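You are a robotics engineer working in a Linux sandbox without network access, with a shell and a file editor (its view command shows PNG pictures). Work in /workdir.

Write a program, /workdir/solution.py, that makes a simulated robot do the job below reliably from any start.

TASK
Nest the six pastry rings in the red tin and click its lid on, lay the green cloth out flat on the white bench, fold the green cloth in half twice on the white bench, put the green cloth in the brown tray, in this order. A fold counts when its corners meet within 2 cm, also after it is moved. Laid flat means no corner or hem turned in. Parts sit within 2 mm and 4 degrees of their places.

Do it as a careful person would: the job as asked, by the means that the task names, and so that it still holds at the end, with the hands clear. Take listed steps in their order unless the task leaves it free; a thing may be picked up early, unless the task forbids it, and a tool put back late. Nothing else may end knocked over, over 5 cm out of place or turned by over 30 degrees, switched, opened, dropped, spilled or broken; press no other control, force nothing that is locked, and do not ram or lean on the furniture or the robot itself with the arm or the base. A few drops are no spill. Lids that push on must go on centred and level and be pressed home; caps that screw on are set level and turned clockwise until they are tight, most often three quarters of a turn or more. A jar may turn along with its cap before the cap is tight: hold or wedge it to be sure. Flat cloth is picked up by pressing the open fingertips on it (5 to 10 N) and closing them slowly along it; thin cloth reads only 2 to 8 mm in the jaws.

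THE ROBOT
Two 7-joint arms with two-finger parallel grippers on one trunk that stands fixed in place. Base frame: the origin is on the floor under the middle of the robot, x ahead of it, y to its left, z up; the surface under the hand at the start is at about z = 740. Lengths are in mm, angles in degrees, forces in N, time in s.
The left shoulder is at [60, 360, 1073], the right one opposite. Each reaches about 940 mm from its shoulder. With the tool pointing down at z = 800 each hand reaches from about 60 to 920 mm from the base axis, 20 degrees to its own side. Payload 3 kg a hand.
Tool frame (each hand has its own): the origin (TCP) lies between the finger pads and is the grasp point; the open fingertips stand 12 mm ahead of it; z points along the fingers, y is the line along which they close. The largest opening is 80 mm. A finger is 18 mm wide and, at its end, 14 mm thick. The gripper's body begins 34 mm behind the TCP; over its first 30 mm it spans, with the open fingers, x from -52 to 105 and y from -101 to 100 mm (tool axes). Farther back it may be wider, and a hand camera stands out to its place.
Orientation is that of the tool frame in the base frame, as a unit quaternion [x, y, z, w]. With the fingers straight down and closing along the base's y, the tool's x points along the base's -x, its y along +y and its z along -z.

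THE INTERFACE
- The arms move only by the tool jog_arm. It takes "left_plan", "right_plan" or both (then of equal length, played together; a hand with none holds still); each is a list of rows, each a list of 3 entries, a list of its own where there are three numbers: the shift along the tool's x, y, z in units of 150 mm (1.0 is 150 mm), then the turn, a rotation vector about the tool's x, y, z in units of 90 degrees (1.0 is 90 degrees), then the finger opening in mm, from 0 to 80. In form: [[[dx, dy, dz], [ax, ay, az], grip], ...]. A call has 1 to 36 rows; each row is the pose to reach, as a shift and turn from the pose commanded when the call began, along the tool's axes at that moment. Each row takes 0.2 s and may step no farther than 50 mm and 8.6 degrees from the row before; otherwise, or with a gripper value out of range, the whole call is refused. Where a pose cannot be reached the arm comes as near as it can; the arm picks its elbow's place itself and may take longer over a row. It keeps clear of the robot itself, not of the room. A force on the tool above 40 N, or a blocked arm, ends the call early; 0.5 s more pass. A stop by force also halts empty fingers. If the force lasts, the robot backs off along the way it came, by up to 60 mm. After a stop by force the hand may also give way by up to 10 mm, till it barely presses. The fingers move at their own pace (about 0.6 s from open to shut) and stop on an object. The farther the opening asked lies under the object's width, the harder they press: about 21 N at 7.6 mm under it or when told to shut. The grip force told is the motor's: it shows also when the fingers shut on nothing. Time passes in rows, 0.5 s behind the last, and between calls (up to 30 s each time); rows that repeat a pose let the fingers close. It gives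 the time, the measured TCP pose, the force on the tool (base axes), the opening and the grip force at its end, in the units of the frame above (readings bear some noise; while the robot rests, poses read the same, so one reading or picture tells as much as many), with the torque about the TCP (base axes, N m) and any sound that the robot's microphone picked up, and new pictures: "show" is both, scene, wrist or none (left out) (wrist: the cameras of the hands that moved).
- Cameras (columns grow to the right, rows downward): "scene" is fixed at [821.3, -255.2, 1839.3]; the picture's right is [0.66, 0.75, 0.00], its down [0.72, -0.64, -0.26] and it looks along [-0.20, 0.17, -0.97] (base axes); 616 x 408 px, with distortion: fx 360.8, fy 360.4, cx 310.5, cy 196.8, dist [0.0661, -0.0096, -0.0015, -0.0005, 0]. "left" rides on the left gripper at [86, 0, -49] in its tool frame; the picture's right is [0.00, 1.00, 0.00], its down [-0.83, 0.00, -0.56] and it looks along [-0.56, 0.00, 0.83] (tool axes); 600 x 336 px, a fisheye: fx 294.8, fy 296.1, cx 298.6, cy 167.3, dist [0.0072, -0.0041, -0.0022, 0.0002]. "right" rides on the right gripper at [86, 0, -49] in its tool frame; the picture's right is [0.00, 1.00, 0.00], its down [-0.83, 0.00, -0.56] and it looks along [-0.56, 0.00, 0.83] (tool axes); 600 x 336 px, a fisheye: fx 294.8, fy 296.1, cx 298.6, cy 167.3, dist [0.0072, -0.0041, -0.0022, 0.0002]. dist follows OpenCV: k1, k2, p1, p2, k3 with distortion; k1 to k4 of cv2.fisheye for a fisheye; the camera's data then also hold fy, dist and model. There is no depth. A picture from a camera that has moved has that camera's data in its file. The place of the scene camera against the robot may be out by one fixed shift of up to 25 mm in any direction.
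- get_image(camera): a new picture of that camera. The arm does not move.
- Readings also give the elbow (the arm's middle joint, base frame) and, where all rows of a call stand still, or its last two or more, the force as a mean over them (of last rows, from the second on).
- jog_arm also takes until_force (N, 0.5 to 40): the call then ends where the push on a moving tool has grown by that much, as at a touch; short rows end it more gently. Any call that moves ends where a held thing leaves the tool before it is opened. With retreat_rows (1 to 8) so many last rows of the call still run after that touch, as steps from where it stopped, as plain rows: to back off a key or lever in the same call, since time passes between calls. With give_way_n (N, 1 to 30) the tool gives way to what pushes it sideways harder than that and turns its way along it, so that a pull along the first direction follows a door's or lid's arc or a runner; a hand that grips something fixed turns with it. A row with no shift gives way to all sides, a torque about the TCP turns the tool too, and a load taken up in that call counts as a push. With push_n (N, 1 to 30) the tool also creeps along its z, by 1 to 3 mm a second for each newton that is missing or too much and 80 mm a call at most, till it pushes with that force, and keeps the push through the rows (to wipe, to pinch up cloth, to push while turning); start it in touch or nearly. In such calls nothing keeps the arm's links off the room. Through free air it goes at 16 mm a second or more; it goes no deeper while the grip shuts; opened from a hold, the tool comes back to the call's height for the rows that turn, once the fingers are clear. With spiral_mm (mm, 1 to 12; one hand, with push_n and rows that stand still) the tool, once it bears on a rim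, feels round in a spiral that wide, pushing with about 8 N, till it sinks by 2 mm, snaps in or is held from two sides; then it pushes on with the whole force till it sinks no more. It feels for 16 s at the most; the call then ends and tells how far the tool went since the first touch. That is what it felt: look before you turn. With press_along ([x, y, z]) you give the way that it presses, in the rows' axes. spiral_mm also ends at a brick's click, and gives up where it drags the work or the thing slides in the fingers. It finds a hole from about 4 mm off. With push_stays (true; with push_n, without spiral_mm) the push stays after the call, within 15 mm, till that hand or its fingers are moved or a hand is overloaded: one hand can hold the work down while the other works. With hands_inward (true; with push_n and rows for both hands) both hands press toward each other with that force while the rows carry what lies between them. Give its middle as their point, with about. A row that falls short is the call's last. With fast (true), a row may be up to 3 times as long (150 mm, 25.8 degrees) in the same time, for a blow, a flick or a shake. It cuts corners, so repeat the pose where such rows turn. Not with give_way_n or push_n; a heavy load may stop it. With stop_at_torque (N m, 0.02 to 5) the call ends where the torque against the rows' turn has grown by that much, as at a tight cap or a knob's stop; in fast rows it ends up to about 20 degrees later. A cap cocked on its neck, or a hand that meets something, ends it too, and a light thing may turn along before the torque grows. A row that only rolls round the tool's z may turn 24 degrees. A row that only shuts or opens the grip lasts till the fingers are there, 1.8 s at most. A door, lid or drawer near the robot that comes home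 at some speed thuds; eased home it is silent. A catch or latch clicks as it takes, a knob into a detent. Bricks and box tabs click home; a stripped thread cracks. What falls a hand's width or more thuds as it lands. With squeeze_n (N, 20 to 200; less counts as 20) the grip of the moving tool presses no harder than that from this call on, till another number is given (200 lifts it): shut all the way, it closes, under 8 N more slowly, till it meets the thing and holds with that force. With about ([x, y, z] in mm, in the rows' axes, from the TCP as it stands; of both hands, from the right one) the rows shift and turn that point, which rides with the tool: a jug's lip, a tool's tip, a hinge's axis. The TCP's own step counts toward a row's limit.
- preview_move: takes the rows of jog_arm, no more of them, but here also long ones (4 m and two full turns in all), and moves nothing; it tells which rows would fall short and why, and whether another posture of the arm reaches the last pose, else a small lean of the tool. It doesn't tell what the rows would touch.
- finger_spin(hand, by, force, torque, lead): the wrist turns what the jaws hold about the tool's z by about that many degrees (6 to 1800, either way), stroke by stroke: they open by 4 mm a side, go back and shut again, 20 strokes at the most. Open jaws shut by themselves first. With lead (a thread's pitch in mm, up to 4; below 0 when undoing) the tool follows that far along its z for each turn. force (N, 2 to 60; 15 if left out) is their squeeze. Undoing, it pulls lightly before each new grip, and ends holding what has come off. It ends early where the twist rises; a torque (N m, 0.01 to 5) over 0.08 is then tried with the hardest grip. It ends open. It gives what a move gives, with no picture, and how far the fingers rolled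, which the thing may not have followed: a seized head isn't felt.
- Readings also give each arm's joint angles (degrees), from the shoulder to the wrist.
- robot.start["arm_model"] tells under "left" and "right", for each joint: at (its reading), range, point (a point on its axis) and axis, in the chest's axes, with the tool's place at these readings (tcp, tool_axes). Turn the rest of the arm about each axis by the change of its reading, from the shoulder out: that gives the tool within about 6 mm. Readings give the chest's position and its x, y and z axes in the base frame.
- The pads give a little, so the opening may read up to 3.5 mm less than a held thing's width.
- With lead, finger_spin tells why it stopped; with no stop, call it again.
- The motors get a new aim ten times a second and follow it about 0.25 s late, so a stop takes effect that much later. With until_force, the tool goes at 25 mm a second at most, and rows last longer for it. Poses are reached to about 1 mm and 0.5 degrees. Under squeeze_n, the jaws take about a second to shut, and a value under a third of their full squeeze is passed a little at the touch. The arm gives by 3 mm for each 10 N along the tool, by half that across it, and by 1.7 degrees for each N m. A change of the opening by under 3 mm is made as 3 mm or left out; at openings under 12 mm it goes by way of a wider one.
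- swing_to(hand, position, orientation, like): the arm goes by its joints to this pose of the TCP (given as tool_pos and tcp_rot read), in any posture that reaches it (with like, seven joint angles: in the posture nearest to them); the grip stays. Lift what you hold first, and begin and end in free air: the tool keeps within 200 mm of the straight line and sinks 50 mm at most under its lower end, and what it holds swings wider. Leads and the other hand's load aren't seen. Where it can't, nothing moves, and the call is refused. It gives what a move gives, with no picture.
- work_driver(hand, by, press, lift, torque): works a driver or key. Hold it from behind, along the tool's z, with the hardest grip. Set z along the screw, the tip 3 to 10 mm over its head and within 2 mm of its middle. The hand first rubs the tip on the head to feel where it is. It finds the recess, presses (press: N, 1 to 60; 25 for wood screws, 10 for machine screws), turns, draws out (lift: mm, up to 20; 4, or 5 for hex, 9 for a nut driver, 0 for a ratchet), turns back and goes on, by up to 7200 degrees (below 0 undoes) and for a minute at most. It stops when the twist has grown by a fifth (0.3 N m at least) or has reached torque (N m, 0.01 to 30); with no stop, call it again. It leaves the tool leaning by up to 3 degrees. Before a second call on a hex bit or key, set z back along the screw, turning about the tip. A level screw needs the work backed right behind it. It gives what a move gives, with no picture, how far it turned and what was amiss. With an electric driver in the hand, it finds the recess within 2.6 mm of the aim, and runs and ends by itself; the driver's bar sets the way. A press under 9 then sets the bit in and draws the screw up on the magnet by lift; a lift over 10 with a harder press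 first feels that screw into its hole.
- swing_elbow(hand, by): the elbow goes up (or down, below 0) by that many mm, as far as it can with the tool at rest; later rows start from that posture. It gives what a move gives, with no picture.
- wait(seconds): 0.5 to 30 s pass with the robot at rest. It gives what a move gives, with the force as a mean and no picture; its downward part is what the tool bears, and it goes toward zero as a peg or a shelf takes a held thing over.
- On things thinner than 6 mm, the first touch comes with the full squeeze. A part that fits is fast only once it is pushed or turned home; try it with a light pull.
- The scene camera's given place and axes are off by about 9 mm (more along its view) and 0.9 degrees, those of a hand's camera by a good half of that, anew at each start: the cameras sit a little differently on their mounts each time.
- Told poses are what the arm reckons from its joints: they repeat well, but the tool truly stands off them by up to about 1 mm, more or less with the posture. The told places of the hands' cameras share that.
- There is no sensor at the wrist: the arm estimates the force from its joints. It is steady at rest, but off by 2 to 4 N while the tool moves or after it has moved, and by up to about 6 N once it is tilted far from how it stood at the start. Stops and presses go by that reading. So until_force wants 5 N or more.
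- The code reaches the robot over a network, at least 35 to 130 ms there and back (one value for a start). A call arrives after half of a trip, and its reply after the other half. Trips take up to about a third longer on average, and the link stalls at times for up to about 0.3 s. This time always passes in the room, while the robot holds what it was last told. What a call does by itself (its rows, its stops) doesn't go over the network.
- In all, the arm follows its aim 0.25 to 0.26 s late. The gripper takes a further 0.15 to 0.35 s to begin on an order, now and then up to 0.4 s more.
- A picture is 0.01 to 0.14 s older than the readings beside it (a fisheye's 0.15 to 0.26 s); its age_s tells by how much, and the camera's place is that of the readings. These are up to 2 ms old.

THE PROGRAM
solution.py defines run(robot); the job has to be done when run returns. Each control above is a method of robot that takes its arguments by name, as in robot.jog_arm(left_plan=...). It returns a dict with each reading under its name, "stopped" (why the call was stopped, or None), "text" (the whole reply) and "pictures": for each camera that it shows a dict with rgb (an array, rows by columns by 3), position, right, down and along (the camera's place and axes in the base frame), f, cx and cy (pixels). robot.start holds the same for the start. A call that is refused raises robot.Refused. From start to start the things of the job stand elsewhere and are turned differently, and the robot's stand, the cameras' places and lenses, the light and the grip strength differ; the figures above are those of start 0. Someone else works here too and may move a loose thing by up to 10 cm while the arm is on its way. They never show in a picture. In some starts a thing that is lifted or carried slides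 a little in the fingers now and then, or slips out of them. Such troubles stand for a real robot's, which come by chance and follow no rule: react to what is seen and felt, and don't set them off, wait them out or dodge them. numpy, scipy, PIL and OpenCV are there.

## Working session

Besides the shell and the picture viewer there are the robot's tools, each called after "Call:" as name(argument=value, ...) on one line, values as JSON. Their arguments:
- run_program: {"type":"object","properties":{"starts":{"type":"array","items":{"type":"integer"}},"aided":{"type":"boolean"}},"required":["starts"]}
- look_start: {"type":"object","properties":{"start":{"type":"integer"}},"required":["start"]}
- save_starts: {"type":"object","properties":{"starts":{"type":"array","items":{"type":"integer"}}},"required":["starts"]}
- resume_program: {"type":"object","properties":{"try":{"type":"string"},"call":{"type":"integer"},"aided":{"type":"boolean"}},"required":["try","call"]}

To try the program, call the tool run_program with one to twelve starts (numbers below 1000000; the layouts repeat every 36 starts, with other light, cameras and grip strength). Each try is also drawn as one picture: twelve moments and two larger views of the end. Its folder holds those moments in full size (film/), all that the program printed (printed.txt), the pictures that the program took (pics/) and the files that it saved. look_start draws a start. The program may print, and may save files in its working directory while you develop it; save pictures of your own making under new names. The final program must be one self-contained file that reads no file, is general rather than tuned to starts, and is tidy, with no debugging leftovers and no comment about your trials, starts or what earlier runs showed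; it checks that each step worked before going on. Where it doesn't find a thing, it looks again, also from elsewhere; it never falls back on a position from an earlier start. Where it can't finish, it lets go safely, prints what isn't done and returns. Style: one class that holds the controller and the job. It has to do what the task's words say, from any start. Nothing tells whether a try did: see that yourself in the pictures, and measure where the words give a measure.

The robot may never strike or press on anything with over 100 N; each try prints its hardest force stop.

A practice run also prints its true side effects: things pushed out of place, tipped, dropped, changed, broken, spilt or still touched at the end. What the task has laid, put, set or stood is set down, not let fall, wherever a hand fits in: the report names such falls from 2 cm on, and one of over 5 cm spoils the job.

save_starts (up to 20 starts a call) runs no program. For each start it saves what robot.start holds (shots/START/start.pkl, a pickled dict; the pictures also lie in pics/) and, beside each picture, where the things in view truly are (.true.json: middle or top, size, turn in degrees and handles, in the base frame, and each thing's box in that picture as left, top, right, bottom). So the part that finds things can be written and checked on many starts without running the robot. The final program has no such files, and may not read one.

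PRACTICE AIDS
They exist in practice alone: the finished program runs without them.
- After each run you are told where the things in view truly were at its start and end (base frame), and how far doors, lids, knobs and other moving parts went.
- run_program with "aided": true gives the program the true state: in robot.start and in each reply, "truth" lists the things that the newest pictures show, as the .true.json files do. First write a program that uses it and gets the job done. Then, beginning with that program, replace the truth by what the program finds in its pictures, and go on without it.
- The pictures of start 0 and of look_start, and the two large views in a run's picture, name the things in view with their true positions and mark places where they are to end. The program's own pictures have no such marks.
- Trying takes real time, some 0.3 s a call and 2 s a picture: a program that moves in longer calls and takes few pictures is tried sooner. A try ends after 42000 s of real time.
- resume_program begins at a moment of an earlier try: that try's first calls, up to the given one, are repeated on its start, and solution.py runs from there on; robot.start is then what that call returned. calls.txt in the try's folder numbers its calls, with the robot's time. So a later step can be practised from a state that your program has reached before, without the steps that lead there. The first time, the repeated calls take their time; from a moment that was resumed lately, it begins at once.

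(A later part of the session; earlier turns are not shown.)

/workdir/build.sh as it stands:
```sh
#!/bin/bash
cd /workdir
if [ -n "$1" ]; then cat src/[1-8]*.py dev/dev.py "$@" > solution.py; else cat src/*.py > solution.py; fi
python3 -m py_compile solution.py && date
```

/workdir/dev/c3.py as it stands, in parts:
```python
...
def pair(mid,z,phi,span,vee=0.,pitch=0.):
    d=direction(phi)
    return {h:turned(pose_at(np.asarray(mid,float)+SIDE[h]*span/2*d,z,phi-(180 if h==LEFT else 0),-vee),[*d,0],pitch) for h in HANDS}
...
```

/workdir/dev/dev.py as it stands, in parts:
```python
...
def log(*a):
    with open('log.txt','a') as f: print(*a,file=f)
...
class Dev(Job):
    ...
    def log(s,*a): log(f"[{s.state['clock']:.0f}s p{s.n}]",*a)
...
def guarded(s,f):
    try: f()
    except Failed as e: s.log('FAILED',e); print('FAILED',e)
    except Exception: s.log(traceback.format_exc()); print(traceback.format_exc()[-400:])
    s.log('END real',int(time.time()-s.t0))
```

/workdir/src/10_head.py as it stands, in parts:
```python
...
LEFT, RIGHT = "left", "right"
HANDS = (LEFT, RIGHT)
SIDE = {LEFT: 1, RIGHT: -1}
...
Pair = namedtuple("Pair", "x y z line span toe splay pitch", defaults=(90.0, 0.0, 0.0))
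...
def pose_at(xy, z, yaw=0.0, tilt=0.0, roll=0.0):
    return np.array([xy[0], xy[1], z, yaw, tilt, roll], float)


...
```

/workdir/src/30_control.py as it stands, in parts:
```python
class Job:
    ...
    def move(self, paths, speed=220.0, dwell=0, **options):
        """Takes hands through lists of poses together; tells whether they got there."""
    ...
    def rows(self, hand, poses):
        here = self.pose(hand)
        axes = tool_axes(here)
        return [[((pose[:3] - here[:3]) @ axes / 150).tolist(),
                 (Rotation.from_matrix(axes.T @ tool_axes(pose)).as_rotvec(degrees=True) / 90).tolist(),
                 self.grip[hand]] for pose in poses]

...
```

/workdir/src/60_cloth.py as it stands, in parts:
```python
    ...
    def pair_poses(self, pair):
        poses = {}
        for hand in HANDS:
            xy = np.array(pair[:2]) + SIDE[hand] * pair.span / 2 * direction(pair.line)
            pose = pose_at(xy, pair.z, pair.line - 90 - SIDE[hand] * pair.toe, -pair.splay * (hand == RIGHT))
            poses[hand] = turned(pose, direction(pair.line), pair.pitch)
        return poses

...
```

View /workdir/view/a.png

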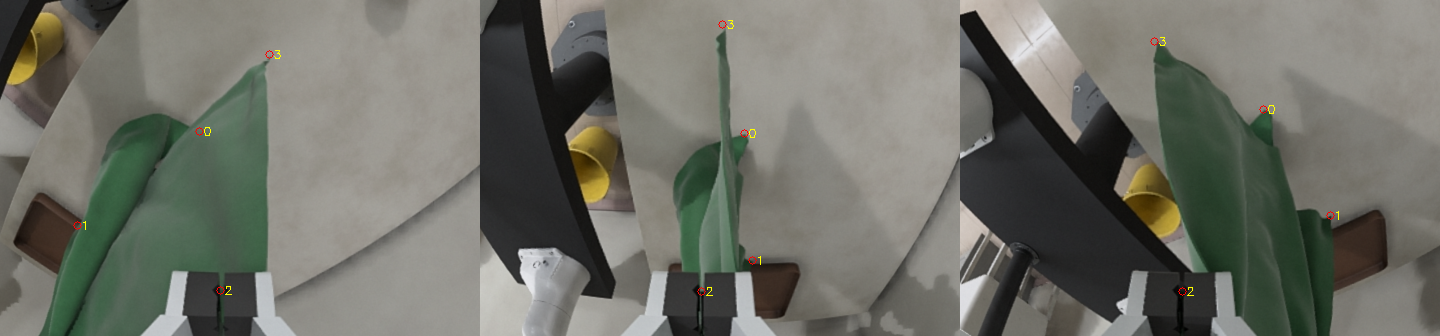

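```bash
cd /workdir && for r in 022 024 025 026; do echo == $r; grep -v "^      " runs/${r}_start27/log.txt | cut -c1-260 | head -24; done
```

```text
== 022
[608s p1] work [560.  35.]
[614s p2] see_cloth left area 165 (450,-198 a89 b3 r1) (790,-195 a79 b6 r2) (793,278 a84 b4 r1) (450,298 a91 b1 r1)
[632s p2] pin left op 46 f 7 touch z 755.2 F 2.4; end [ 770.5  253.5  755.  -132.6   -0.2    0.4] F [-0.2 -0.5  6.8] gap 2.9
[648s p2] pin right op 46 f 7 touch z 754.6 F 0.7; end [ 767.6 -169.1  753.9  132.6    0.2   -0.3] F [0.5 1.  6.8] gap 3.1
[648s p3] own [[795,-192,758],[458,-195,746],[453,302,741],[782,273,757]] open 0.89 top 760.0
[648s p3] {'left': array([ 481. ,  270. ,  780. , -128.7,   19.5,   23.4]), 'right': array([ 486., -163.,  774.,  180.,   52.,    0.])}
[654s p4] own [[501,-155,805],[451,-192,747],[445,301,743],[494,288,782]] open 0.46 top 805.0 [ 0.1 -5.1 -0.8] [3.5 5.6 1.4] 3.3 3.3
[670s p9] see_cloth left area 79 (448,-187 a110 b1 r3) (607,-196 a92 b3 r1) (599,310 a74 b5 r2) (448,299 a92 b2 r1)
[670s p9] END real 172
== 024
[666s p1] work [560.  35.]
[668s p2] see_cloth right area 88 (459,-217 a82 b3 r2) (632,-213 a96 b5 r1) (639,285 a87 b3 r1) (461,288 a84 b2 r2)
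[677s p2] pin right op 52 f 9 touch z 754.5 F 1.2; end [548.9  36.1 754.1  -0.5  -0.2   0.1] F [0.6 0.5 8.4] gap 2.0
[677s p3] own [[635,-188,749],[630,-197,741],[633,277,743],[636,265,746]] open 0.46 top 762.0
[681s p5] own [[625,13,791],[529,-40,741],[552,108,745],[596,64,783]] open 0.11 top 1038.0 2.0
[690s p7]   ! right hand out of reach, approached as far as the arm can: row 10 (row 10: the arm is stretched; short by 6.0 mm and 2.0 degrees)
[694s p8] own [[661,137,743],[642,-64,741],[600,68,741],[658,90,744]] open 0.22 top 779.0
[702s p11] see_cloth right area 39 (428,9 a115 b2 r1) (676,-69 a90 b8 r2) (709,21 a104 b4 r2) (664,133 a79 b7 r2) (425,80 a103 b3 r1)
[702s p11] END real 216
== 025
[666s p1] work [560.  35.]
[666s p1] --- T3
[682s p1] pin right op 56 f 9 touch z 755.0 F 0.5; end [ 618.6 -193.2  754.5  134.7    0.2    0.2] F [ 0.3 -0.2  9.2] gap 4.6
[684s p2] lifted gap 4.4 own [[635,-207,787],[630,-205,779],[642,271,743],[644,267,746]] open 0.48 top 788.0
[697s p2] --- T1
[707s p2] pin right op 72 f 12 touch z 755.5 F 1.0; end [621.3 -79.4 754.9 180.1   0.6   0.1] F [ 0.9 -2.6 10.8] gap 3.7
[709s p3] lifted gap 3.5 own [[659,-170,746],[657,-171,741],[656,246,743],[661,236,746]] open 0.45 top 795.0
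[713s p3] --- T4
[722s p3] pin right op 50 f 15 touch z 757.4 F 0.5; end [633.1  40.7 756.5 179.9 -15.1  -0.2] F [-2.5 -2.2 15.3] gap 2.4
[724s p4] lifted gap 2.4 own [[647,-215,747],[644,-216,741],[662,239,744],[676,215,742]] open 0.47 top 778.0
[738s p4] --- T2
[752s p4] pin left op 46 f 9 touch z 759.0 F 0.9; end [623.  169.4 756.7 -90.2  -0.3   6.3] F [-1.5 -1.8  8.5] gap 2.2
[754s p5] lifted gap 2.2 own [[647,-215,747],[644,-216,741],[678,237,744],[670,191,755]] open 0.46 top 780.0
[762s p5] finger z [array([-21.5,  -0. , -14.5]), array([24.2, -0.2, -9.3])]
[762s p5] --- T5
[773s p5] pin left op 50 f 9 touch z 755.3 F 0.0; end [472.8  41.7 755.4  -0.2 -14.9   0. ] F [0.6 3.3 7.4] gap 0.0
[774s p6] lifted gap 0.0 own [[647,-215,747],[644,-216,741],[659,243,746],[668,207,757]] open 0.47 top 763.0
[788s p6] rim gap 2.9 [0.3 1.  2. ]
[790s p6] [ 519.7 -256.8  770.     0.1    0.3    0.1] [-0.2  0.   2.1]
[790s p7] {'name': 'brown tray', 'centre': [520.0, -380.0, 755.0], 'size': [250.0, 320.0, 30.0], 'yaw': -90.0, 'tilt': 0, 'foot_top_z': [740.0, 770.0]} {'name': 'shift tray', 'top': [520.0, -380.0, 744.0], 'size': [244.0, 314.0], 'yaw': -90.0}
[793s p7] END real 424
== 026
[666s p1] work [560.  35.]
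[668s p2] see_cloth right area 88 (458,-218 a80 b4 r2) (632,-213 a95 b4 r1) (637,282 a81 b5 r1) (461,288 a84 b2 r1)
[668s p2] [547.   34.7] 143.16858925738012 179.73199975066052
[678s p2]   ! left hand out of reach, approached as far as the arm can: row 2 (row 2: the arm would meet the other arm; short by 11.0 mm and 0.0 degrees)
[687s p3] pressed [(array([476.6,  34.8, 756.3]), array([-0.7,  1.4, 11.1])), (array([618.7,  34.7, 756.3]), array([ 1.4, -2. , 10.4]))]
[696s p3] closed [(array([477.3,  34.8, 756.2]), array([ 0.6,  0.6, 11.8]), 5.3), (array([618.6,  35.5, 756.4]), array([ 1.1, -0.2, 10.3]), 4.0)]
[696s p4] own [[635,-175,743],[633,-177,741],[630,258,743],[633,252,746]] open 0.44 top 774.0
[699s p6]   ! left hand out of reach, approached as far as the arm can: row 2 (row 2: the arm would meet the other arm; short by 17.0 mm and 0.0 degrees)
[699s p6] SHORT [array([475. ,  35.5, 826.8,  -0.3, -11.9,   0. ]), array([617.1,  33.4, 840.6, 179.6, -12.3,   0.2])]
[699s p7] own [[634,-146,744],[631,-148,741],[638,219,743],[640,212,746]] open 0.37 top 857.0 3.5 4.0
[704s p7]   ! right hand out of reach, approached as far as the arm can: row 14 (row 14: the arm is stretched; short by 10.0 mm and 3.0 degrees)
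[704s p7] SHORT [array([ 719.9,   96.7, 1005.1,  -66.1,  -11.6,   -5. ]), array([ 760.4,  -25.3, 1006.3,  114.7,  -11.9,    4.4])]
[704s p8] own [[751,-61,785],[761,-48,777],[794,-43,776],[800,-45,784]] open 0.05 top 1022.0
[709s p9] own [[683,-56,742],[700,-45,741],[717,-55,741],[711,-56,746]] open 0.25 top 782.0 [ 0.4 -1.9 -1.1] [0.8 3.4 2.9]
[720s p12] see_cloth right area 45 (466,-61 a86 b3 r1) (716,-58 a90 b3 r1) (715,122 a92 b3 r1) (466,120 a87 b1 r1)
[720s p12] END real 295
```

```bash
cd /workdir
python3 - <<'E'
p='/workdir/src/60_cloth.py'; t=open(p).read()
t=t.replace("-pair.splay * (hand == RIGHT))","-pair.splay)")
open(p,'w').write(t)
E
cat > dev/p1.py <<'E'
def prev(s,pairs):
    P=[s.pair_poses(p) for p in pairs]
    t=s.robot.preview_move(**{h+'_plan':s.rows(h,[p[h] for p in P]) for h in HANDS})['text']
    return '.' if 'short' not in t else ('C' if 'other arm' in t else 'S' if 'stretched' in t else '?')
def exp(s):
    s.move({h:[pose_at([550,SIDE[h]*300],1000,-SIDE[h]*45)] for h in HANDS})
    for line,x,y,z in ((150,540,-30,756),(150,610,-30,756),(135,560,0,756),(90,450,0,765),(90,330,0,1100),(90,620,0,880)):
        for toe,splay in ((45,0),(45,12),(55,0),(55,12),(90,0)):
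            o=''
            for span in (220,200,190,180,170,160,150):
                g=Pair(x,y,z,line,span,toe,splay)
                o+=prev(s,[g._replace(line=90,span=350,z=max(z,850)),g._replace(line=(90+line)/2,span=300,z=max(z,850)),g._replace(span=260),g])
            log(line,x,z,'toe',toe,'splay',splay,o)
def run(robot):
    s=Dev(robot); guarded(s,lambda:exp(s))
E
./build.sh dev/p1.py
```

```text
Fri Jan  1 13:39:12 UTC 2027
```

Call:
run_program(starts=[27], aided=true)

```text
start 27: the program ran to its end; ended at 29 s after 211 calls; force stops 0; side effects: none; picture: runs/038_start27/film.png
truly, at the start (base frame, mm): red tin middle [520.0, 266.0, 750.0], turned -20.0 degrees; purple pastry ring middle [623.0, 287.0, 755.0], turned 5.0 degrees; green pastry ring middle [376.0, 263.0, 755.0], turned -68.0 degrees; yellow pastry ring middle [446.0, 399.0, 755.0], turned -130.0 degrees; orange pastry ring middle [666.0, 416.0, 755.0], turned 42.0 degrees; pink pastry ring middle [537.0, 479.0, 755.0], turned 57.0 degrees; teal pastry ring middle [602.0, 146.0, 755.0], turned 48.0 degrees; red tin lid middle [747.0, 204.0, 764.0], turned -171.0 degrees; green cloth middle [585.0, -75.0, 760.0], its own corners [[497.0, 20.0, 741.0], [618.0, -23.0, 741.0], [642.0, -65.0, 760.0], [501.0, -171.0, 742.0]], 22% lying open; white bench top [660.0, -10.0, 740.0], turned -90.0 degrees; shift tray top [520.0, -410.0, 744.0], turned -90.0 degrees; brown tray middle [520.0, -410.0, 755.0], turned -90.0 degrees
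truly, at the end (base frame, mm): red tin middle [520.0, 266.0, 750.0], turned -20.0 degrees; purple pastry ring middle [623.0, 287.0, 755.0], turned 5.0 degrees; green pastry ring middle [376.0, 263.0, 755.0], turned -68.0 degrees; yellow pastry ring middle [446.0, 399.0, 755.0], turned -130.0 degrees; orange pastry ring middle [666.0, 416.0, 755.0], turned 42.0 degrees; pink pastry ring middle [537.0, 479.0, 755.0], turned 57.0 degrees; teal pastry ring middle [602.0, 146.0, 755.0], turned 48.0 degrees; red tin lid middle [747.0, 204.0, 764.0], turned -171.0 degrees; green cloth middle [585.0, -75.0, 760.0], its own corners [[497.0, 20.0, 741.0], [618.0, -23.0, 741.0], [642.0, -65.0, 760.0], [501.0, -171.0, 742.0]], 22% lying open; white bench top [660.0, -10.0, 740.0], turned -90.0 degrees; shift tray top [520.0, -410.0, 744.0], turned -90.0 degrees; brown tray middle [520.0, -410.0, 755.0], turned -90.0 degrees
```

```bash
cd /workdir && cat runs/038_start27/log.txt | cut -c1-200
```

```text
150 540 756 toe 45 splay 0 ..C.CCC
150 540 756 toe 45 splay 12 ......C
150 540 756 toe 55 splay 0 ..C.CCC
150 540 756 toe 55 splay 12 .......
150 540 756 toe 90 splay 0 .....CC
150 610 756 toe 45 splay 0 ..CCCCC
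150 610 756 toe 45 splay 12 ......C
150 610 756 toe 55 splay 0 ..C.CCC
150 610 756 toe 55 splay 12 .......
150 610 756 toe 90 splay 0 ..C.CCC
135 560 756 toe 45 splay 0 ......C
135 560 756 toe 45 splay 12 .......
135 560 756 toe 55 splay 0 ......C
135 560 756 toe 55 splay 12 .......
135 560 756 toe 90 splay 0 ......C
90 450 765 toe 45 splay 0 .......
90 450 765 toe 45 splay 12 .......
90 450 765 toe 55 splay 0 .......
90 450 765 toe 55 splay 12 .......
90 450 765 toe 90 splay 0 .......
90 330 1100 toe 45 splay 0 .......
90 330 1100 toe 45 splay 12 .......
90 330 1100 toe 55 splay 0 .......
90 330 1100 toe 55 splay 12 .......
90 330 1100 toe 90 splay 0 .......
90 620 880 toe 45 splay 0 .......
90 620 880 toe 45 splay 12 .......
90 620 880 toe 55 splay 0 .......
90 620 880 toe 55 splay 12 .......
90 620 880 toe 90 splay 0 .......
[2s p0] END real 52
```

```bash
cd /workdir && cat build.sh && wc -l src/* dev/* && cat src/10_head.py
```

```text
#!/bin/bash
cd /workdir
if [ -n "$1" ]; then cat src/[1-8]*.py dev/dev.py "$@" > solution.py; else cat src/*.py > solution.py; fi
python3 -m py_compile solution.py && date
    442 src/10_head.py
    211 src/20_cloth_vision.py
    167 src/30_control.py
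    429 src/40_rings.py
     88 src/50_room.py
    301 src/60_cloth.py
     70 src/70_fold.py
     61 dev/base.py
     17 dev/bite.py
     22 dev/c1.py
     24 dev/c2.py
     61 dev/c3.py
     20 dev/c4.py
     59 dev/cd.py
     14 dev/cl.py
     45 dev/dev.py
     23 dev/e1.py
     28 dev/e2.py
     13 dev/e3.py
     10 dev/e4.py
     29 dev/kin.py
     16 dev/off.py
     15 dev/p1.py
      2 dev/r4.py
      0 dev/src_old
     12 dev/t1.py
     25 dev/t10.py
     15 dev/t11.py
     26 dev/t12.py
     29 dev/t2.py
     39 dev/t3.py
     22 dev/t4.py
     16 dev/t5.py
     25 dev/t6.py
     20 dev/t7.py
     11 dev/t8.py
     23 dev/t9.py
   2430 totalwc: dev/src_old: Is a directory
```

```bash
cd /workdir && cat src/20_cloth_vision.py src/30_control.py
```

```text
# ---------------------------------------------------------------- the cloth in pictures

def colour_map(shots, colour, z=BENCH_Z + 2):
    """The map cells that have a colour, and those that are seen at all."""
    seen = sum(map_of(shot, shot.visible, z) for shot in shots)
    coloured = sum(map_of(shot, colour_mask(shot, colour) * shot.visible, z) for shot in shots)
    mask = (coloured > np.maximum(0.5 * seen, 0.3)).astype(np.uint8)
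    mask = cv2.morphologyEx(cv2.morphologyEx(mask, cv2.MORPH_OPEN, disc(3)), cv2.MORPH_CLOSE, disc(3))
    return mask, seen > 0.5


def border(mask):
    """The outline, anticlockwise in even steps, of a map's largest patch; None if that is small."""
    contours = cv2.findContours(mask, cv2.RETR_EXTERNAL, cv2.CHAIN_APPROX_NONE)[0]
    contour = max(contours, key=cv2.contourArea, default=None)
    if contour is None or cv2.contourArea(contour) * CELL ** 2 < 4000:
        return None
    points = to_bench(contour[:, 0])
    points = gaussian_filter1d(points, 1.2, axis=0, mode="wrap")
    if area(points) < 0:
        points = points[::-1]
    closed = np.vstack([points, points[:1]])
    run = np.r_[0, np.cumsum(np.linalg.norm(np.diff(closed, axis=0), axis=1))]
    steps = np.arange(0, run[-1] - 1, CELL)
    points = np.c_[np.interp(steps, run, closed[:, 0]), np.interp(steps, run, closed[:, 1])]
    tangents = unit(np.roll(points, -2, axis=0) - np.roll(points, 2, axis=0))
    return points + 0.45 * CELL * tangents[:, ::-1] * [1, -1]


def cross(a, b):
    return a[..., 0] * b[..., 1] - a[..., 1] * b[..., 0]


def area(points):
    return cross(points, np.roll(points, -1, axis=0)).sum() / 2


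def fit_line(points):
    """A point on the line through these points, and its direction from the first to the last."""
    middle = points.mean(axis=0)
    along = np.linalg.svd(points - middle)[2][0]
    return middle, along * np.sign((points[-1] - points[0]) @ along)


def meet(first, second):
    """Where two lines cross."""
    return first[0] + first[1] * cross(second[0] - first[0], second[1]) / cross(first[1], second[1])


def find_corners(points):
    """The jutting corners of an outline."""
    ahead, behind = (unit(np.roll(points, -step, axis=0) - points) for step in (14, -14))
    angles = np.degrees(np.arctan2(cross(ahead, behind), (ahead * behind).sum(axis=1))) % 360
    corners = []
    for index in np.flatnonzero((angles < 135) & (angles == minimum_filter1d(angles, 29, mode="wrap"))):
        sides = [np.take(points, index + way * np.arange(3, 22), axis=0, mode="wrap") for way in (1, -1)]
        lines = [fit_line(side) for side in sides]
        angle = np.degrees(np.arccos(np.clip(lines[0][1] @ lines[1][1], -1, 1)))
        apex = meet(*lines) if 25 < angle < 150 else points[index]
        blunt = float(np.linalg.norm(apex - points[index]))
        rough = max(np.abs(cross(side - line[0], line[1])).max() for side, line in zip(sides, lines))
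        corners.append(SimpleNamespace(
            tip=apex if blunt < 5 else points[index], angle=angle, blunt=blunt,
            inward=unit(ahead[index] + behind[index]), flaw=blunt + rough + abs(angle - 90) / 4))
    return corners


def nearest(points, places):
    """The points of an outline that are nearest to some places."""
    return points[np.linalg.norm(points - np.asarray(places)[..., None, :], axis=-1).argmin(axis=-1)]


def depth_in(points, xy):
    """How far a place lies inside an outline; below 0, outside."""
    return cv2.pointPolygonTest(points.astype(np.float32), (float(xy[0]), float(xy[1])), True)


def fit_rectangle(points, snap=24.0):
    """The four straight sides that fit an outline; its corners go anticlockwise, a long side first.

    Where the outline has a sharp corner close by, that is taken.
    """
    box = cv2.boxPoints(cv2.minAreaRect(points.astype(np.float32))).astype(float)
    box = box if area(box) > 0 else box[::-1]
    box = np.roll(box, -int(np.linalg.norm(box[1] - box[0]) < np.linalg.norm(box[2] - box[1])), axis=0)
    lines = [fit_line(nearest(points, np.linspace(a, b, 40)[3:-3])) for a, b in zip(box, np.roll(box, -1, axis=0))]
    corners = box
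    if all(cross(lines[i - 1][1], lines[i][1]) > 0.8 for i in range(4)):
        corners = np.array([meet(lines[i - 1], lines[i]) for i in range(4)])
    sharp = [corner for corner in find_corners(points) if abs(corner.angle - 90) < 20 and corner.blunt < 7]
    matches = [[corner.tip for corner in sharp if np.linalg.norm(corner.tip - xy) < snap] for xy in corners]
    corners = np.array([tips[0] if tips else xy for tips, xy in zip(matches, corners)])
    sides = np.roll(corners, -1, axis=0) - corners
    return SimpleNamespace(
        corners=corners, middle=corners.mean(axis=0), axis=wrap(heading(sides[0] - sides[2]), 180),
        lengths=np.linalg.norm(sides[::2], axis=1), breadths=np.linalg.norm(sides[1::2], axis=1),
        rough=max(abs(depth_in(corners, xy)) for xy in points[::3]), sharp=all(matches),
        blunt=np.linalg.norm(nearest(points, corners) - corners, axis=1).max())


def measures(rectangle, length, breadth, under, over):
    """Whether an outline is a clean rectangle whose sides are this long, within a margin."""
    errors = np.r_[rectangle.lengths - length, rectangle.breadths - breadth]
    return -under < errors.min() and errors.max() < over and rectangle.rough < 14 and rectangle.blunt < 20


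def lies_flat(points):
    """Whether an outline is that of the whole cloth, with no corner or hem turned in."""
    rectangle = fit_rectangle(points)
    return (area(points) > 0.94 * LENGTH * BREADTH and measures(rectangle, LENGTH, BREADTH, 28, 20)
            and rectangle.breadths.min() > BREADTH - 14 and rectangle.sharp)


def ahead(pair, distance, z):
    """A pair shifted forward, square to its line, and set at a height."""
    x, y = np.array(pair[:2]) + distance * direction(pair.line - 90)
    return pair._replace(x=x, y=y, z=z)


def corner_pair(left, right, depth):
    """The pair that pinches, this far from their tips, two corners of a cloth that lies ahead of them."""
    inset, line = depth / np.sqrt(2), 90 + wrap(heading(left - right) - 90)
    return ahead(Pair(*(left + right) / 2, 0.0, line, np.linalg.norm(left - right) - 2 * inset, 45.0), inset, PRESS_Z)


def end_pair(points, forward):
    """The pair that pinches a rectangle at the corners of its rear side, as seen along a heading."""
    corners = fit_rectangle(points).corners
    rear = corners[np.argsort(corners @ direction(forward))[:2]]
    right, left = rear[np.argsort(rear @ direction(forward + 90))]
    return corner_pair(left, right, STACK_DEPTH)


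def middle_pair(points):
    """The pair that pinches the middles of a rectangle's long sides."""
    corners = fit_rectangle(points).corners
    ends = nearest(points, [corners[:2].mean(axis=0), corners[2:].mean(axis=0)])
    along = unit(corners[:2].sum(axis=0) - corners[2:].sum(axis=0))
    middle = corners.mean(axis=0)
    middle += along * ((ends.mean(axis=0) - middle) @ along)
    return Pair(*middle, PRESS_Z, wrap(heading(along), 180), (ends[0] - ends[1]) @ along - 2 * HEM_DEPTH)


def long_edges(points):
    """Pairs of corners, the left one first, that may be the ends of one of the cloth's long edges."""
    edges = []
    for left, right in permutations(find_corners(points), 2):
        along = left.tip - right.tip
        if LENGTH - 60 < np.linalg.norm(along) < LENGTH + 20 and abs(heading(along) - 90) < 52:
            beyond = cross(points - right.tip, unit(along))
            way = -np.sign(beyond.mean())           # the side on which the cloth's body is not
            clean, other = sorted((left, right), key=lambda corner: corner.flaw)
            covered = [xy for xy in np.linspace(clean.tip, other.tip, 200) if depth_in(points, xy) > 12]
            edges.append(SimpleNamespace(
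                corners={LEFT: left, RIGHT: right}, way=way, flaw=1.5 * clean.flaw + other.flaw,
                overhang=(way * beyond).max(), seam=covered[0] if covered else None,
                along=unit(other.tip - clean.tip), clean=clean))
    return edges


def seam_contrast(shot, start, along):
    """How dark a line a picture shows on the cloth, from near a place on in about this direction."""
    steps, offsets = np.arange(0, 90, 2.0), np.arange(-22, 22.1, 1.0)
    contrasts = []
    for angle in np.arange(-12, 12.1, 1.5) + heading(along):
        xy = start + steps[:, None, None] * direction(angle) + offsets[:, None] * across(direction(angle))
        pixels = project(shot, np.dstack([xy, np.full(xy.shape[:2], BENCH_Z + 4)]))
        light = np.log(sample(shot.grey, pixels) + 1)
        cloth = sample(colour_mask(shot, "cloth") * shot.visible, pixels) > 0.9
        darkness = (light[:, :-8] + light[:, 8:]) / 2 - light[:, 4:-4]
        contrasts.append((darkness * cloth[:, :-8] * cloth[:, 8:]).mean(axis=0).max())
    return max(contrasts)


def has_moved(shot, points):
    """Whether a picture shows cloth well outside an earlier outline."""
    mask = colour_map([shot], "cloth")[0] & colour_map([shot], "cloth", BENCH_Z + 24)[0]
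    around = np.zeros_like(mask)
    cv2.circle(around, tuple(int(v) for v in to_cells(shot.pose)), int(260 / CELL), 1, -1)
    cv2.fillPoly(around, [to_cells(points).astype(np.int32)], 0)
    return cv2.morphologyEx(mask & around, cv2.MORPH_OPEN, disc(7)).sum() * CELL ** 2 > 1200


# ---------------------------------------------------------------- the bench and the tray in pictures

def bench_edge(shots, start, outward):
    """Where the bench ends, going from a place on it in a direction."""
    steps = np.arange(0, 560, CELL)
    xy = start + steps[:, None, None] * outward + np.arange(-150, 151, 10)[:, None] * across(outward)
    strength = np.zeros(len(steps) - 6)
    for shot in shots:
        pixels = project(shot, np.dstack([xy, np.full(xy.shape[:2], BENCH_Z)]))
        grey, chroma, seen = (sample(image, pixels) for image in (shot.grey, shot.chroma, shot.visible))
        change = (np.abs(grey[6:] - grey[:-6]) + np.abs(chroma[6:] - chroma[:-6])) / (grey[:-6] + 10)
        strength = np.maximum(strength, np.median(change * (seen[6:] * seen[:-6] > 0.9), axis=1))
    return start + steps[np.argmax(strength > min(0.7 * strength.max(), 0.3))] * outward


def detect_tray(shot):
    """The rectangle of the tray's rim, or None."""
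    mask = colour_map([shot], "brown", TRAY_RIM_Z)[0]
    _, labels, stats, _ = cv2.connectedComponentsWithStats(cv2.morphologyEx(mask, cv2.MORPH_CLOSE, disc(7)))
    for index in 1 + np.argsort(-stats[1:, cv2.CC_STAT_AREA])[:4]:
        points = border((labels == index).astype(np.uint8))
        if points is not None:
            rectangle = fit_rectangle(points, snap=0)
            if np.abs([rectangle.lengths - TRAY[0], rectangle.breadths - TRAY[1]]).max() < 22:
                return rectangle
    return None


class Job:
    """The robot's controller and the job."""

    def __init__(self, robot):
        self.robot = robot
        self.state = robot.start
        chest = np.array(self.state["chest position"])
        self.shoulder = {h: chest + self.state["arm_model"][h]["point"][0] for h in HANDS}
        self.grip = {hand: 80.0 for hand in HANDS}
        self.mount = {hand: np.zeros(7) for hand in HANDS}
        self.tint = {}
        self.places = {}
        self.nested = []
        self.pile = np.zeros((0, 2))
        self.load = {hand: None for hand in HANDS}
        self.hold = np.zeros(3)
        self.off_centre = {hand: 0.0 for hand in HANDS}
        self.tin_bias = 0.0
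        self.snapped = False
        self.near_edge = self.left_edge = None
        self.work = self.cloth = self.tray = self.tray_home = None

    # ------------------------------------------------------------ arms

    def pose(self, hand):
        """The hand's pose, with its yaw unwound as far as the wrist is."""
        position = np.array(self.state[hand + "_tool_pos"], float)
        axes = Rotation.from_quat(self.state[hand + "_tcp_rot"]).as_matrix()
        yaw, tilt, roll = Rotation.from_matrix(axes @ DOWN).as_euler("ZYX", degrees=True)
        wound = self.bearing(hand, position) + SIDE[hand] * self.state[hand + "_joint angles"][6]
        return np.r_[position, wound + wrap(yaw - wound), tilt, roll]

    def gap(self, hand):
        return self.state[hand + "_finger_gap"]

    def bearing(self, hand, xy):
        return heading(xy[:2] - self.shoulder[hand][:2])

    def slack(self, hand, pose):
        """How far a pose lies within the arm's reach and the wrist's range; below 0, outside."""
        axis = tool_axes(pose)[:, 2]
        wrist = pose[:3] - 207 * axis - self.shoulder[hand]
        depth = wrist @ axis
        span = np.hypot(np.linalg.norm(wrist - depth * axis) - 88, depth)
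        twist = SIDE[hand] * (pose[3] - self.bearing(hand, pose))
        return min(712 - span, span - 245, 2 * (twist + 192), 2 * (102 - twist))

    def path_slack(self, hand, poses):
        return min(self.slack(hand, a + (b - a) * t) for a, b in zip(poses, poses[1:])
                   for t in np.linspace(0, 1, 9)[1:])

    def move(self, paths, speed=220.0, dwell=0, **options):
        """Takes hands through lists of poses together; tells whether they got there."""
        poses = {hand: [self.pose(hand)] for hand in paths}
        for goals in zip(*paths.values()):
            steps = [goal - poses[hand][-1] for hand, goal in zip(paths, goals)]
            count = int(np.ceil(max(max(np.linalg.norm(step[:3]) / min(0.2 * speed, 48),
                                        (np.linalg.norm(step[3:5]) + abs(step[5])) / 8, 1e-3)
                                    for step in steps)))
            for hand, step in zip(paths, steps):
                start = poses[hand][-1]
                poses[hand] += [start + step * (i + 1) / count for i in range(count)]
        poses = {hand: rows[1:] + rows[-1:] * dwell for hand, rows in poses.items()}
        for first in range(0, max(len(next(iter(poses.values()))) - 1, 1), 35):
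            chunk = {hand: rows[first:first + 36] for hand, rows in poses.items()}
            self.jog({hand: self.rows(hand, rows) for hand, rows in chunk.items()}, **options)
            if self.state["stopped"] or any(np.linalg.norm(self.pose(hand)[:3] - rows[-1][:3]) > 16
                                            for hand, rows in chunk.items()):
                return False
        return True

    def rows(self, hand, poses):
        here = self.pose(hand)
        axes = tool_axes(here)
        return [[((pose[:3] - here[:3]) @ axes / 150).tolist(),
                 (Rotation.from_matrix(axes.T @ tool_axes(pose)).as_rotvec(degrees=True) / 90).tolist(),
                 self.grip[hand]] for pose in poses]

    def jog(self, plans, **options):
        try:
            self.state = self.robot.jog_arm(**{h + "_plan": rows for h, rows in plans.items()}, **options)
        except self.robot.Refused as refusal:
            raise Failed(f"a move was refused: {refusal}") from refusal
        self.snapped |= any(line.startswith("heard") and ("snap" in line or "click" in line)
                            for line in self.state["text"].splitlines())

    def go(self, hand, *poses, **options):
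        return self.move({hand: poses}, **options)

    def settle(self, hand, pose):
        """Goes to a pose close by, as exactly as the arm can."""
        for _ in range(3):
            self.go(hand, pose, speed=120, dwell=1)
            if np.linalg.norm(self.pose(hand)[:2] - pose[:2]) < 0.4:
                break

    def fingers(self, hands, *openings, **options):
        """Takes the fingers through these openings while the hands stand still."""
        openings = [float(np.clip(opening, 0, 80)) for opening in openings]
        self.jog({hand: [[[0, 0, 0], [0, 0, 0], opening] for opening in openings] for hand in hands},
                 **options)
        self.grip.update({hand: openings[-1] for hand in hands})

    def route(self, hand, start, goal, z):
        """Poses that lead from start to goal at the height z or above, within reach."""
        ends = [raised(start, max(start[2], z)), raised(goal, max(goal[2], z))]
        routes = [ends]
        bearings = [self.bearing(hand, end) for end in ends]
        for radius in (560, 460, 660):
            easy = [np.r_[self.shoulder[hand][:2] + radius * direction(bearing), end[2:]]
                    for bearing, end in zip(bearings, ends)]
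            routes.append([ends[0], *easy, ends[1]])
        return max(routes, key=lambda poses: min(self.path_slack(hand, poses), 0)) + [goal]

    def travel(self, hand, goal, z=SAFE_Z, **options):
        poses = self.route(hand, self.pose(hand), goal, z)
        moving = [b for a, b in zip([self.pose(hand)] + poses, poses) if np.abs(b - a).max() > 1]
        return self.go(hand, *(moving or [goal]), **options)

    def park(self, hand):
        """Takes a hand out of the other's way."""
        rest = pose_at([400, SIDE[hand] * 470], 1060)
        if np.linalg.norm(self.pose(hand) - rest) > 10:
            self.travel(hand, rest)
            self.straighten(hand)

    def straighten(self, hand):
        """Brings the elbow back on top if it has wandered off."""
        joints = self.state[hand + "_joint angles"]
        if abs(joints[2]) > 45 or abs(joints[4]) > 60:
            pose = self.pose(hand)
            bearing = self.bearing(hand, pose)
            like = [-SIDE[hand] * bearing, 0, 0, 135, 0, 45, SIDE[hand] * (pose[3] - bearing)]
            try:
                self.state = self.robot.swing_to(
                    hand=hand, position=pose[:3].tolist(),
                    orientation=self.state[hand + "_tcp_rot"], like=[float(q) for q in like])
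            except self.robot.Refused:
                pass

    # ------------------------------------------------------------ cameras

    def shoot(self, hand):
        picture = self.robot.get_image(camera=hand)["pictures"][hand]
        if hand not in self.tint:
            self.tint[hand] = bench_tint(picture["rgb"])
        return make_shot(picture, hand, self.pose(hand), self.gap(hand), self.tint[hand], self.mount[hand])

    def look_from(self, hand, pose, z=SAFE_Z):
        self.travel(hand, pose, z, dwell=3)
        return self.shoot(hand)

    def view_pose(self, hand, xy, height, yaw=0.0):
        """A pose within reach from which the camera, about this high, has xy in mid view."""
        for tilt in (30, 20, 10, 0, -10):
            pose = pose_at(xy, BENCH_Z, yaw, tilt)
            axes = tool_axes(pose)
            ray = axes @ unit([-0.5, 0.0, 0.866])
            pose[:3] += ray * height / ray[2] - axes @ CAMERA
            if self.slack(hand, pose) > 15:
                return pose
        middle = self.shoulder[hand][:2] + 520 * direction(self.bearing(hand, pose))
        if np.linalg.norm(middle - xy) < 30:
            return pose_at(middle, 1000, 0, 20)
        return self.view_pose(hand, xy + 30 * unit(middle - xy), height, yaw)
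```

```bash
cd /workdir && cat src/50_room.py src/70_fold.py
```

```text
    # ------------------------------------------------------------ making room

    def slide_tin(self, xy):
        """Takes the closed tin by its knob and shifts it, barely off the bench, without turning it."""
        for _ in range(6):
            hand, foot = self.tin_hand(), self.seat("lid")
            if np.linalg.norm(foot[:2] - xy) < 12:
                return
            self.park(OTHER[hand])
            grasps = [pose_at(foot, foot[2] + hold_height("lid"), self.bearing(hand, foot) + SIDE[hand] * twist, tilt)
                      for tilt in TILTS for twist in sorted(range(-180, 91, 15), key=abs)]
            grasp = max(grasps, key=lambda pose: min(8, self.slack(hand, self.close_view(hand, pose)), self.path_slack(
                hand, [shifted(pose, 50 * UP), pose, np.r_[xy, pose[2:]], np.r_[xy, pose[2] + 50, pose[3:]]])))
            self.grip[hand] = KNOB + 16
            fits = detect_round(self.look_from(hand, self.close_view(hand, grasp)), "lid", foot[2])
            if not fits:
                self.places["lid"] = self.places["tin"]
                self.find_again("lid")
            self.places["tin"] = np.r_[(fits[0].foot if fits else self.places["lid"])[:2], BENCH_Z]
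            if fits and np.linalg.norm(fits[0].foot - foot) < 12:
                grasp[:2] = fits[0].foot[:2]
                self.shift_tin(hand, grasp, xy)
        raise Failed("the tin could not be shifted")

    def shift_tin(self, hand, grasp, xy):
        self.go(hand, shifted(grasp, 45 * UP), shifted(grasp, 20 * UP), speed=150)
        try:
            self.grasp(hand, "lid", grasp, self.seat("lid"))
        except Failed:
            return self.release(hand)
        start = shifted(self.pose(hand), 2 * UP)
        goal = np.r_[xy, start[2:]]
        ease = np.r_[unit(goal - start)[:2], 0.0] * min(6, np.linalg.norm(goal - start) / 8)
        if self.go(hand, start, shifted(start, ease), shifted(start, 3 * ease), shifted(goal, -3 * ease),
                   shifted(goal, -ease), goal, speed=100):
            self.go(hand, shifted(goal, -5 * UP), until_force=6)
        self.places["tin"] = np.r_[self.pose(hand)[:2], BENCH_Z]
        return self.release(hand)

    def find_tray(self):
        """Looks for the tray, first where it was last seen."""
        spots = [(x, y) for y in (-420, -200) for x in (560, 420, 700)]
        self.grip[RIGHT] = 80.0
        for xy in ([] if self.tray is None else [self.tray.middle]) + spots:
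            for _ in range(2):
                tray = detect_tray(self.look_from(RIGHT, self.view_pose(RIGHT, np.array(xy, float), 440)))
                if tray is None:
                    break
                if np.linalg.norm(tray.middle - xy) < 70:
                    self.tray = tray
                    return
                xy = tray.middle
        raise Failed("the tray is not found")

    def slide_tray(self, xy, axis):
        """Takes the tray by its left rim and slides it to a place, with its long sides at this heading."""
        self.park(LEFT)
        for _ in range(5):
            self.find_tray()
            way, turn = xy - self.tray.middle, axis - self.tray.axis
            if np.linalg.norm(way) < 15 and abs(turn) < 7:
                return
            path = []
            for share in (0.0, 0.03, 0.1, 0.3, 0.5, 0.7, 0.9, 0.97, 1.0):
                yaw = self.tray.axis + share * turn
                rim = self.tray.middle + share * way + (TRAY[1] / 2 - 1) * across(direction(yaw))
                path.append(pose_at(rim, TRAY_RIM_Z + 1, yaw))
            self.grip[RIGHT] = 30.0
            self.travel(RIGHT, shifted(path[0], 24 * UP), z=830, dwell=2)
            if self.go(RIGHT, path[0], until_force=6):
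                self.fingers([RIGHT], 0, 0)
                if self.gap(RIGHT) > LEAST_GAP[1] and self.go(RIGHT, *path[1:], speed=100):
                    self.tray.middle = xy
                self.fingers([RIGHT], 20, 20)
            self.go(RIGHT, shifted(self.pose(RIGHT), 50 * UP), speed=150)
        raise Failed("the tray could not be slid")

    def make_room(self):
        """Chooses where on the bench to work on the cloth, and takes the tin out of the way."""
        self.park(LEFT)
        self.find_tray()
        self.tray_home = (self.tray.middle, self.tray.axis)
        self.work = np.array([max(self.near_edge + 190, 600), max(self.tray.corners[:, 1].max() + 345, 20)])
        self.cloth = self.work
        aside = np.array([730, self.left_edge - 80])
        if self.places["tin"][1] < aside[1] - 30 or self.places["tin"][0] < aside[0] - 100:
            self.slide_tin(aside)

    # ------------------------------------------------------------ folding and stowing the cloth

    def pinch_as_pair(self, grasp, points, left, right):
        poses = {hand: self.pinch_pose(hand, pose[:2], pose[3]) for hand, pose in self.pair_poses(grasp).items()}
        self.pinch_with_both(poses, points, left, right)

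    def fold_by_middle(self, points):
        """Lifts the flat cloth by its short middle line, so that it hangs in half, and lays it down so.

        It is laid aslant, for the hands to take its end without meeting each other.
        """
        grasp, hang, line = middle_pair(points), LENGTH / 2 - 5, 60.0
        self.pinch_as_pair(grasp, points, HEM, HEM)
        hanging = grasp._replace(z=BENCH_Z + hang + 40)
        self.carry_cloth(hanging, speed=120)
        span = self.stretch(hanging._replace(span=BREADTH - 20), slack=0)
        crease = [max(self.near_edge + 212, 600), 100] + (LENGTH / 4 - 12) * direction(line - 90)
        end = Pair(*crease, 0.0, line, span - 2, pitch=20)
        self.lay(end, 1, hang)
        self.sweep_off(end, 1, 35)

    def free_corners(self, hover, expected):
        """Where the hovering hands see the corners that lie on the bench, about this pair of places."""
        tips = {}
        for hand, pose in self.pair_poses(expected).items():
            mask, seen = colour_map([self.shoot(hand)], "cloth", BENCH_Z + 3)
            cells = to_bench(np.argwhere(mask)[:, ::-1])
            cells = cells[np.linalg.norm(cells - pose[:2], axis=1) < 70]
            if len(cells) < 50:
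                raise Failed("the lower corners are not seen")
            depth = cells @ direction(pose[3])
            tips[hand] = cells[depth < depth.min() + 4].mean(axis=0) - 3 * direction(pose[3])
        return tips

    def fold_by_corners(self, points):
        """Hangs the halved cloth from one end, lays the other end down and brings the held one onto it."""
        grasp = end_pair(points, 60.0)
        inset, hang = STACK_DEPTH / np.sqrt(2), BREADTH - 25
        self.pinch_as_pair(grasp, points, Bite(66.0, 2), Bite(48.0, 1))
        self.carry_cloth(ahead(grasp, 15, PRESS_Z + 60), ahead(grasp, 150, BENCH_Z + hang + 45), speed=140)
        hem = Pair(max(self.near_edge + 50, 520), 90.0, 0.0, 90.0, grasp.span, 45.0)
        self.carry_cloth(ahead(hem, -95, BENCH_Z + hang + 45), speed=180, dwell=4)
        hover = ahead(hem, 70, BENCH_Z + 85)._replace(pitch=18)
        self.carry_cloth(ahead(hem, -95, BENCH_Z + hang + 24), ahead(hem, 55, BENCH_Z + hang - 42),
                         ahead(hem, 200, BENCH_Z + hang - 190), speed=120, dwell=1)
        self.carry_cloth(ahead(hem, 130, BENCH_Z + 120)._replace(pitch=9), hover, speed=100, dwell=3)
        tips = self.free_corners(hover, hem._replace(span=hem.span + 2 * inset))
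        end = corner_pair(tips[LEFT], tips[RIGHT], STACK_DEPTH)
        self.carry_cloth(ahead(end, 15, BENCH_Z + 55), ahead(end, 0, PRESS_Z + 16), speed=60, dwell=1)
        self.cloth = np.array(ahead(end, BREADTH / 4, 0)[:2])
        self.let_go(PRESS_Z + 9)

    def let_go(self, z):
        """Sets the held corners down at this height and leaves them."""
        self.move({hand: [raised(self.pose(hand), z)] for hand in HANDS}, speed=30)
        self.fingers(HANDS, 18, 34, 50, 50)
        self.lift_hands(HANDS)
        aside = 50 * unit((self.pose(LEFT) - self.pose(RIGHT))[:2])
        self.move({hand: [self.lean(hand, shifted(self.pose(hand), SIDE[hand] * aside))] for hand in HANDS})

    def stow(self, points):
        """Takes the folded cloth by the corners of its open edge and lays it in the tray."""
        grasp = end_pair(points, 0.0)
        hang = BREADTH / 2 - STACK_DEPTH / np.sqrt(2)
        self.pinch_as_pair(grasp, points, Bite(68.0, 4), Bite(68.0, 4))
        self.carry_cloth(ahead(grasp, 15, PRESS_Z + 60), ahead(grasp, 100, TRAY_RIM_Z + hang + 30), speed=120)
        middle = Pair(*self.tray.middle, 0.0, self.tray.axis + 180, grasp.span, 45.0)
        self.lay(ahead(middle, BREADTH / 4 - hang, 0.0), -1, hang, run_up=22, floor=TRAY_FLOOR_Z + 6)
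        self.let_go(TRAY_FLOOR_Z + TIP + 6)
```

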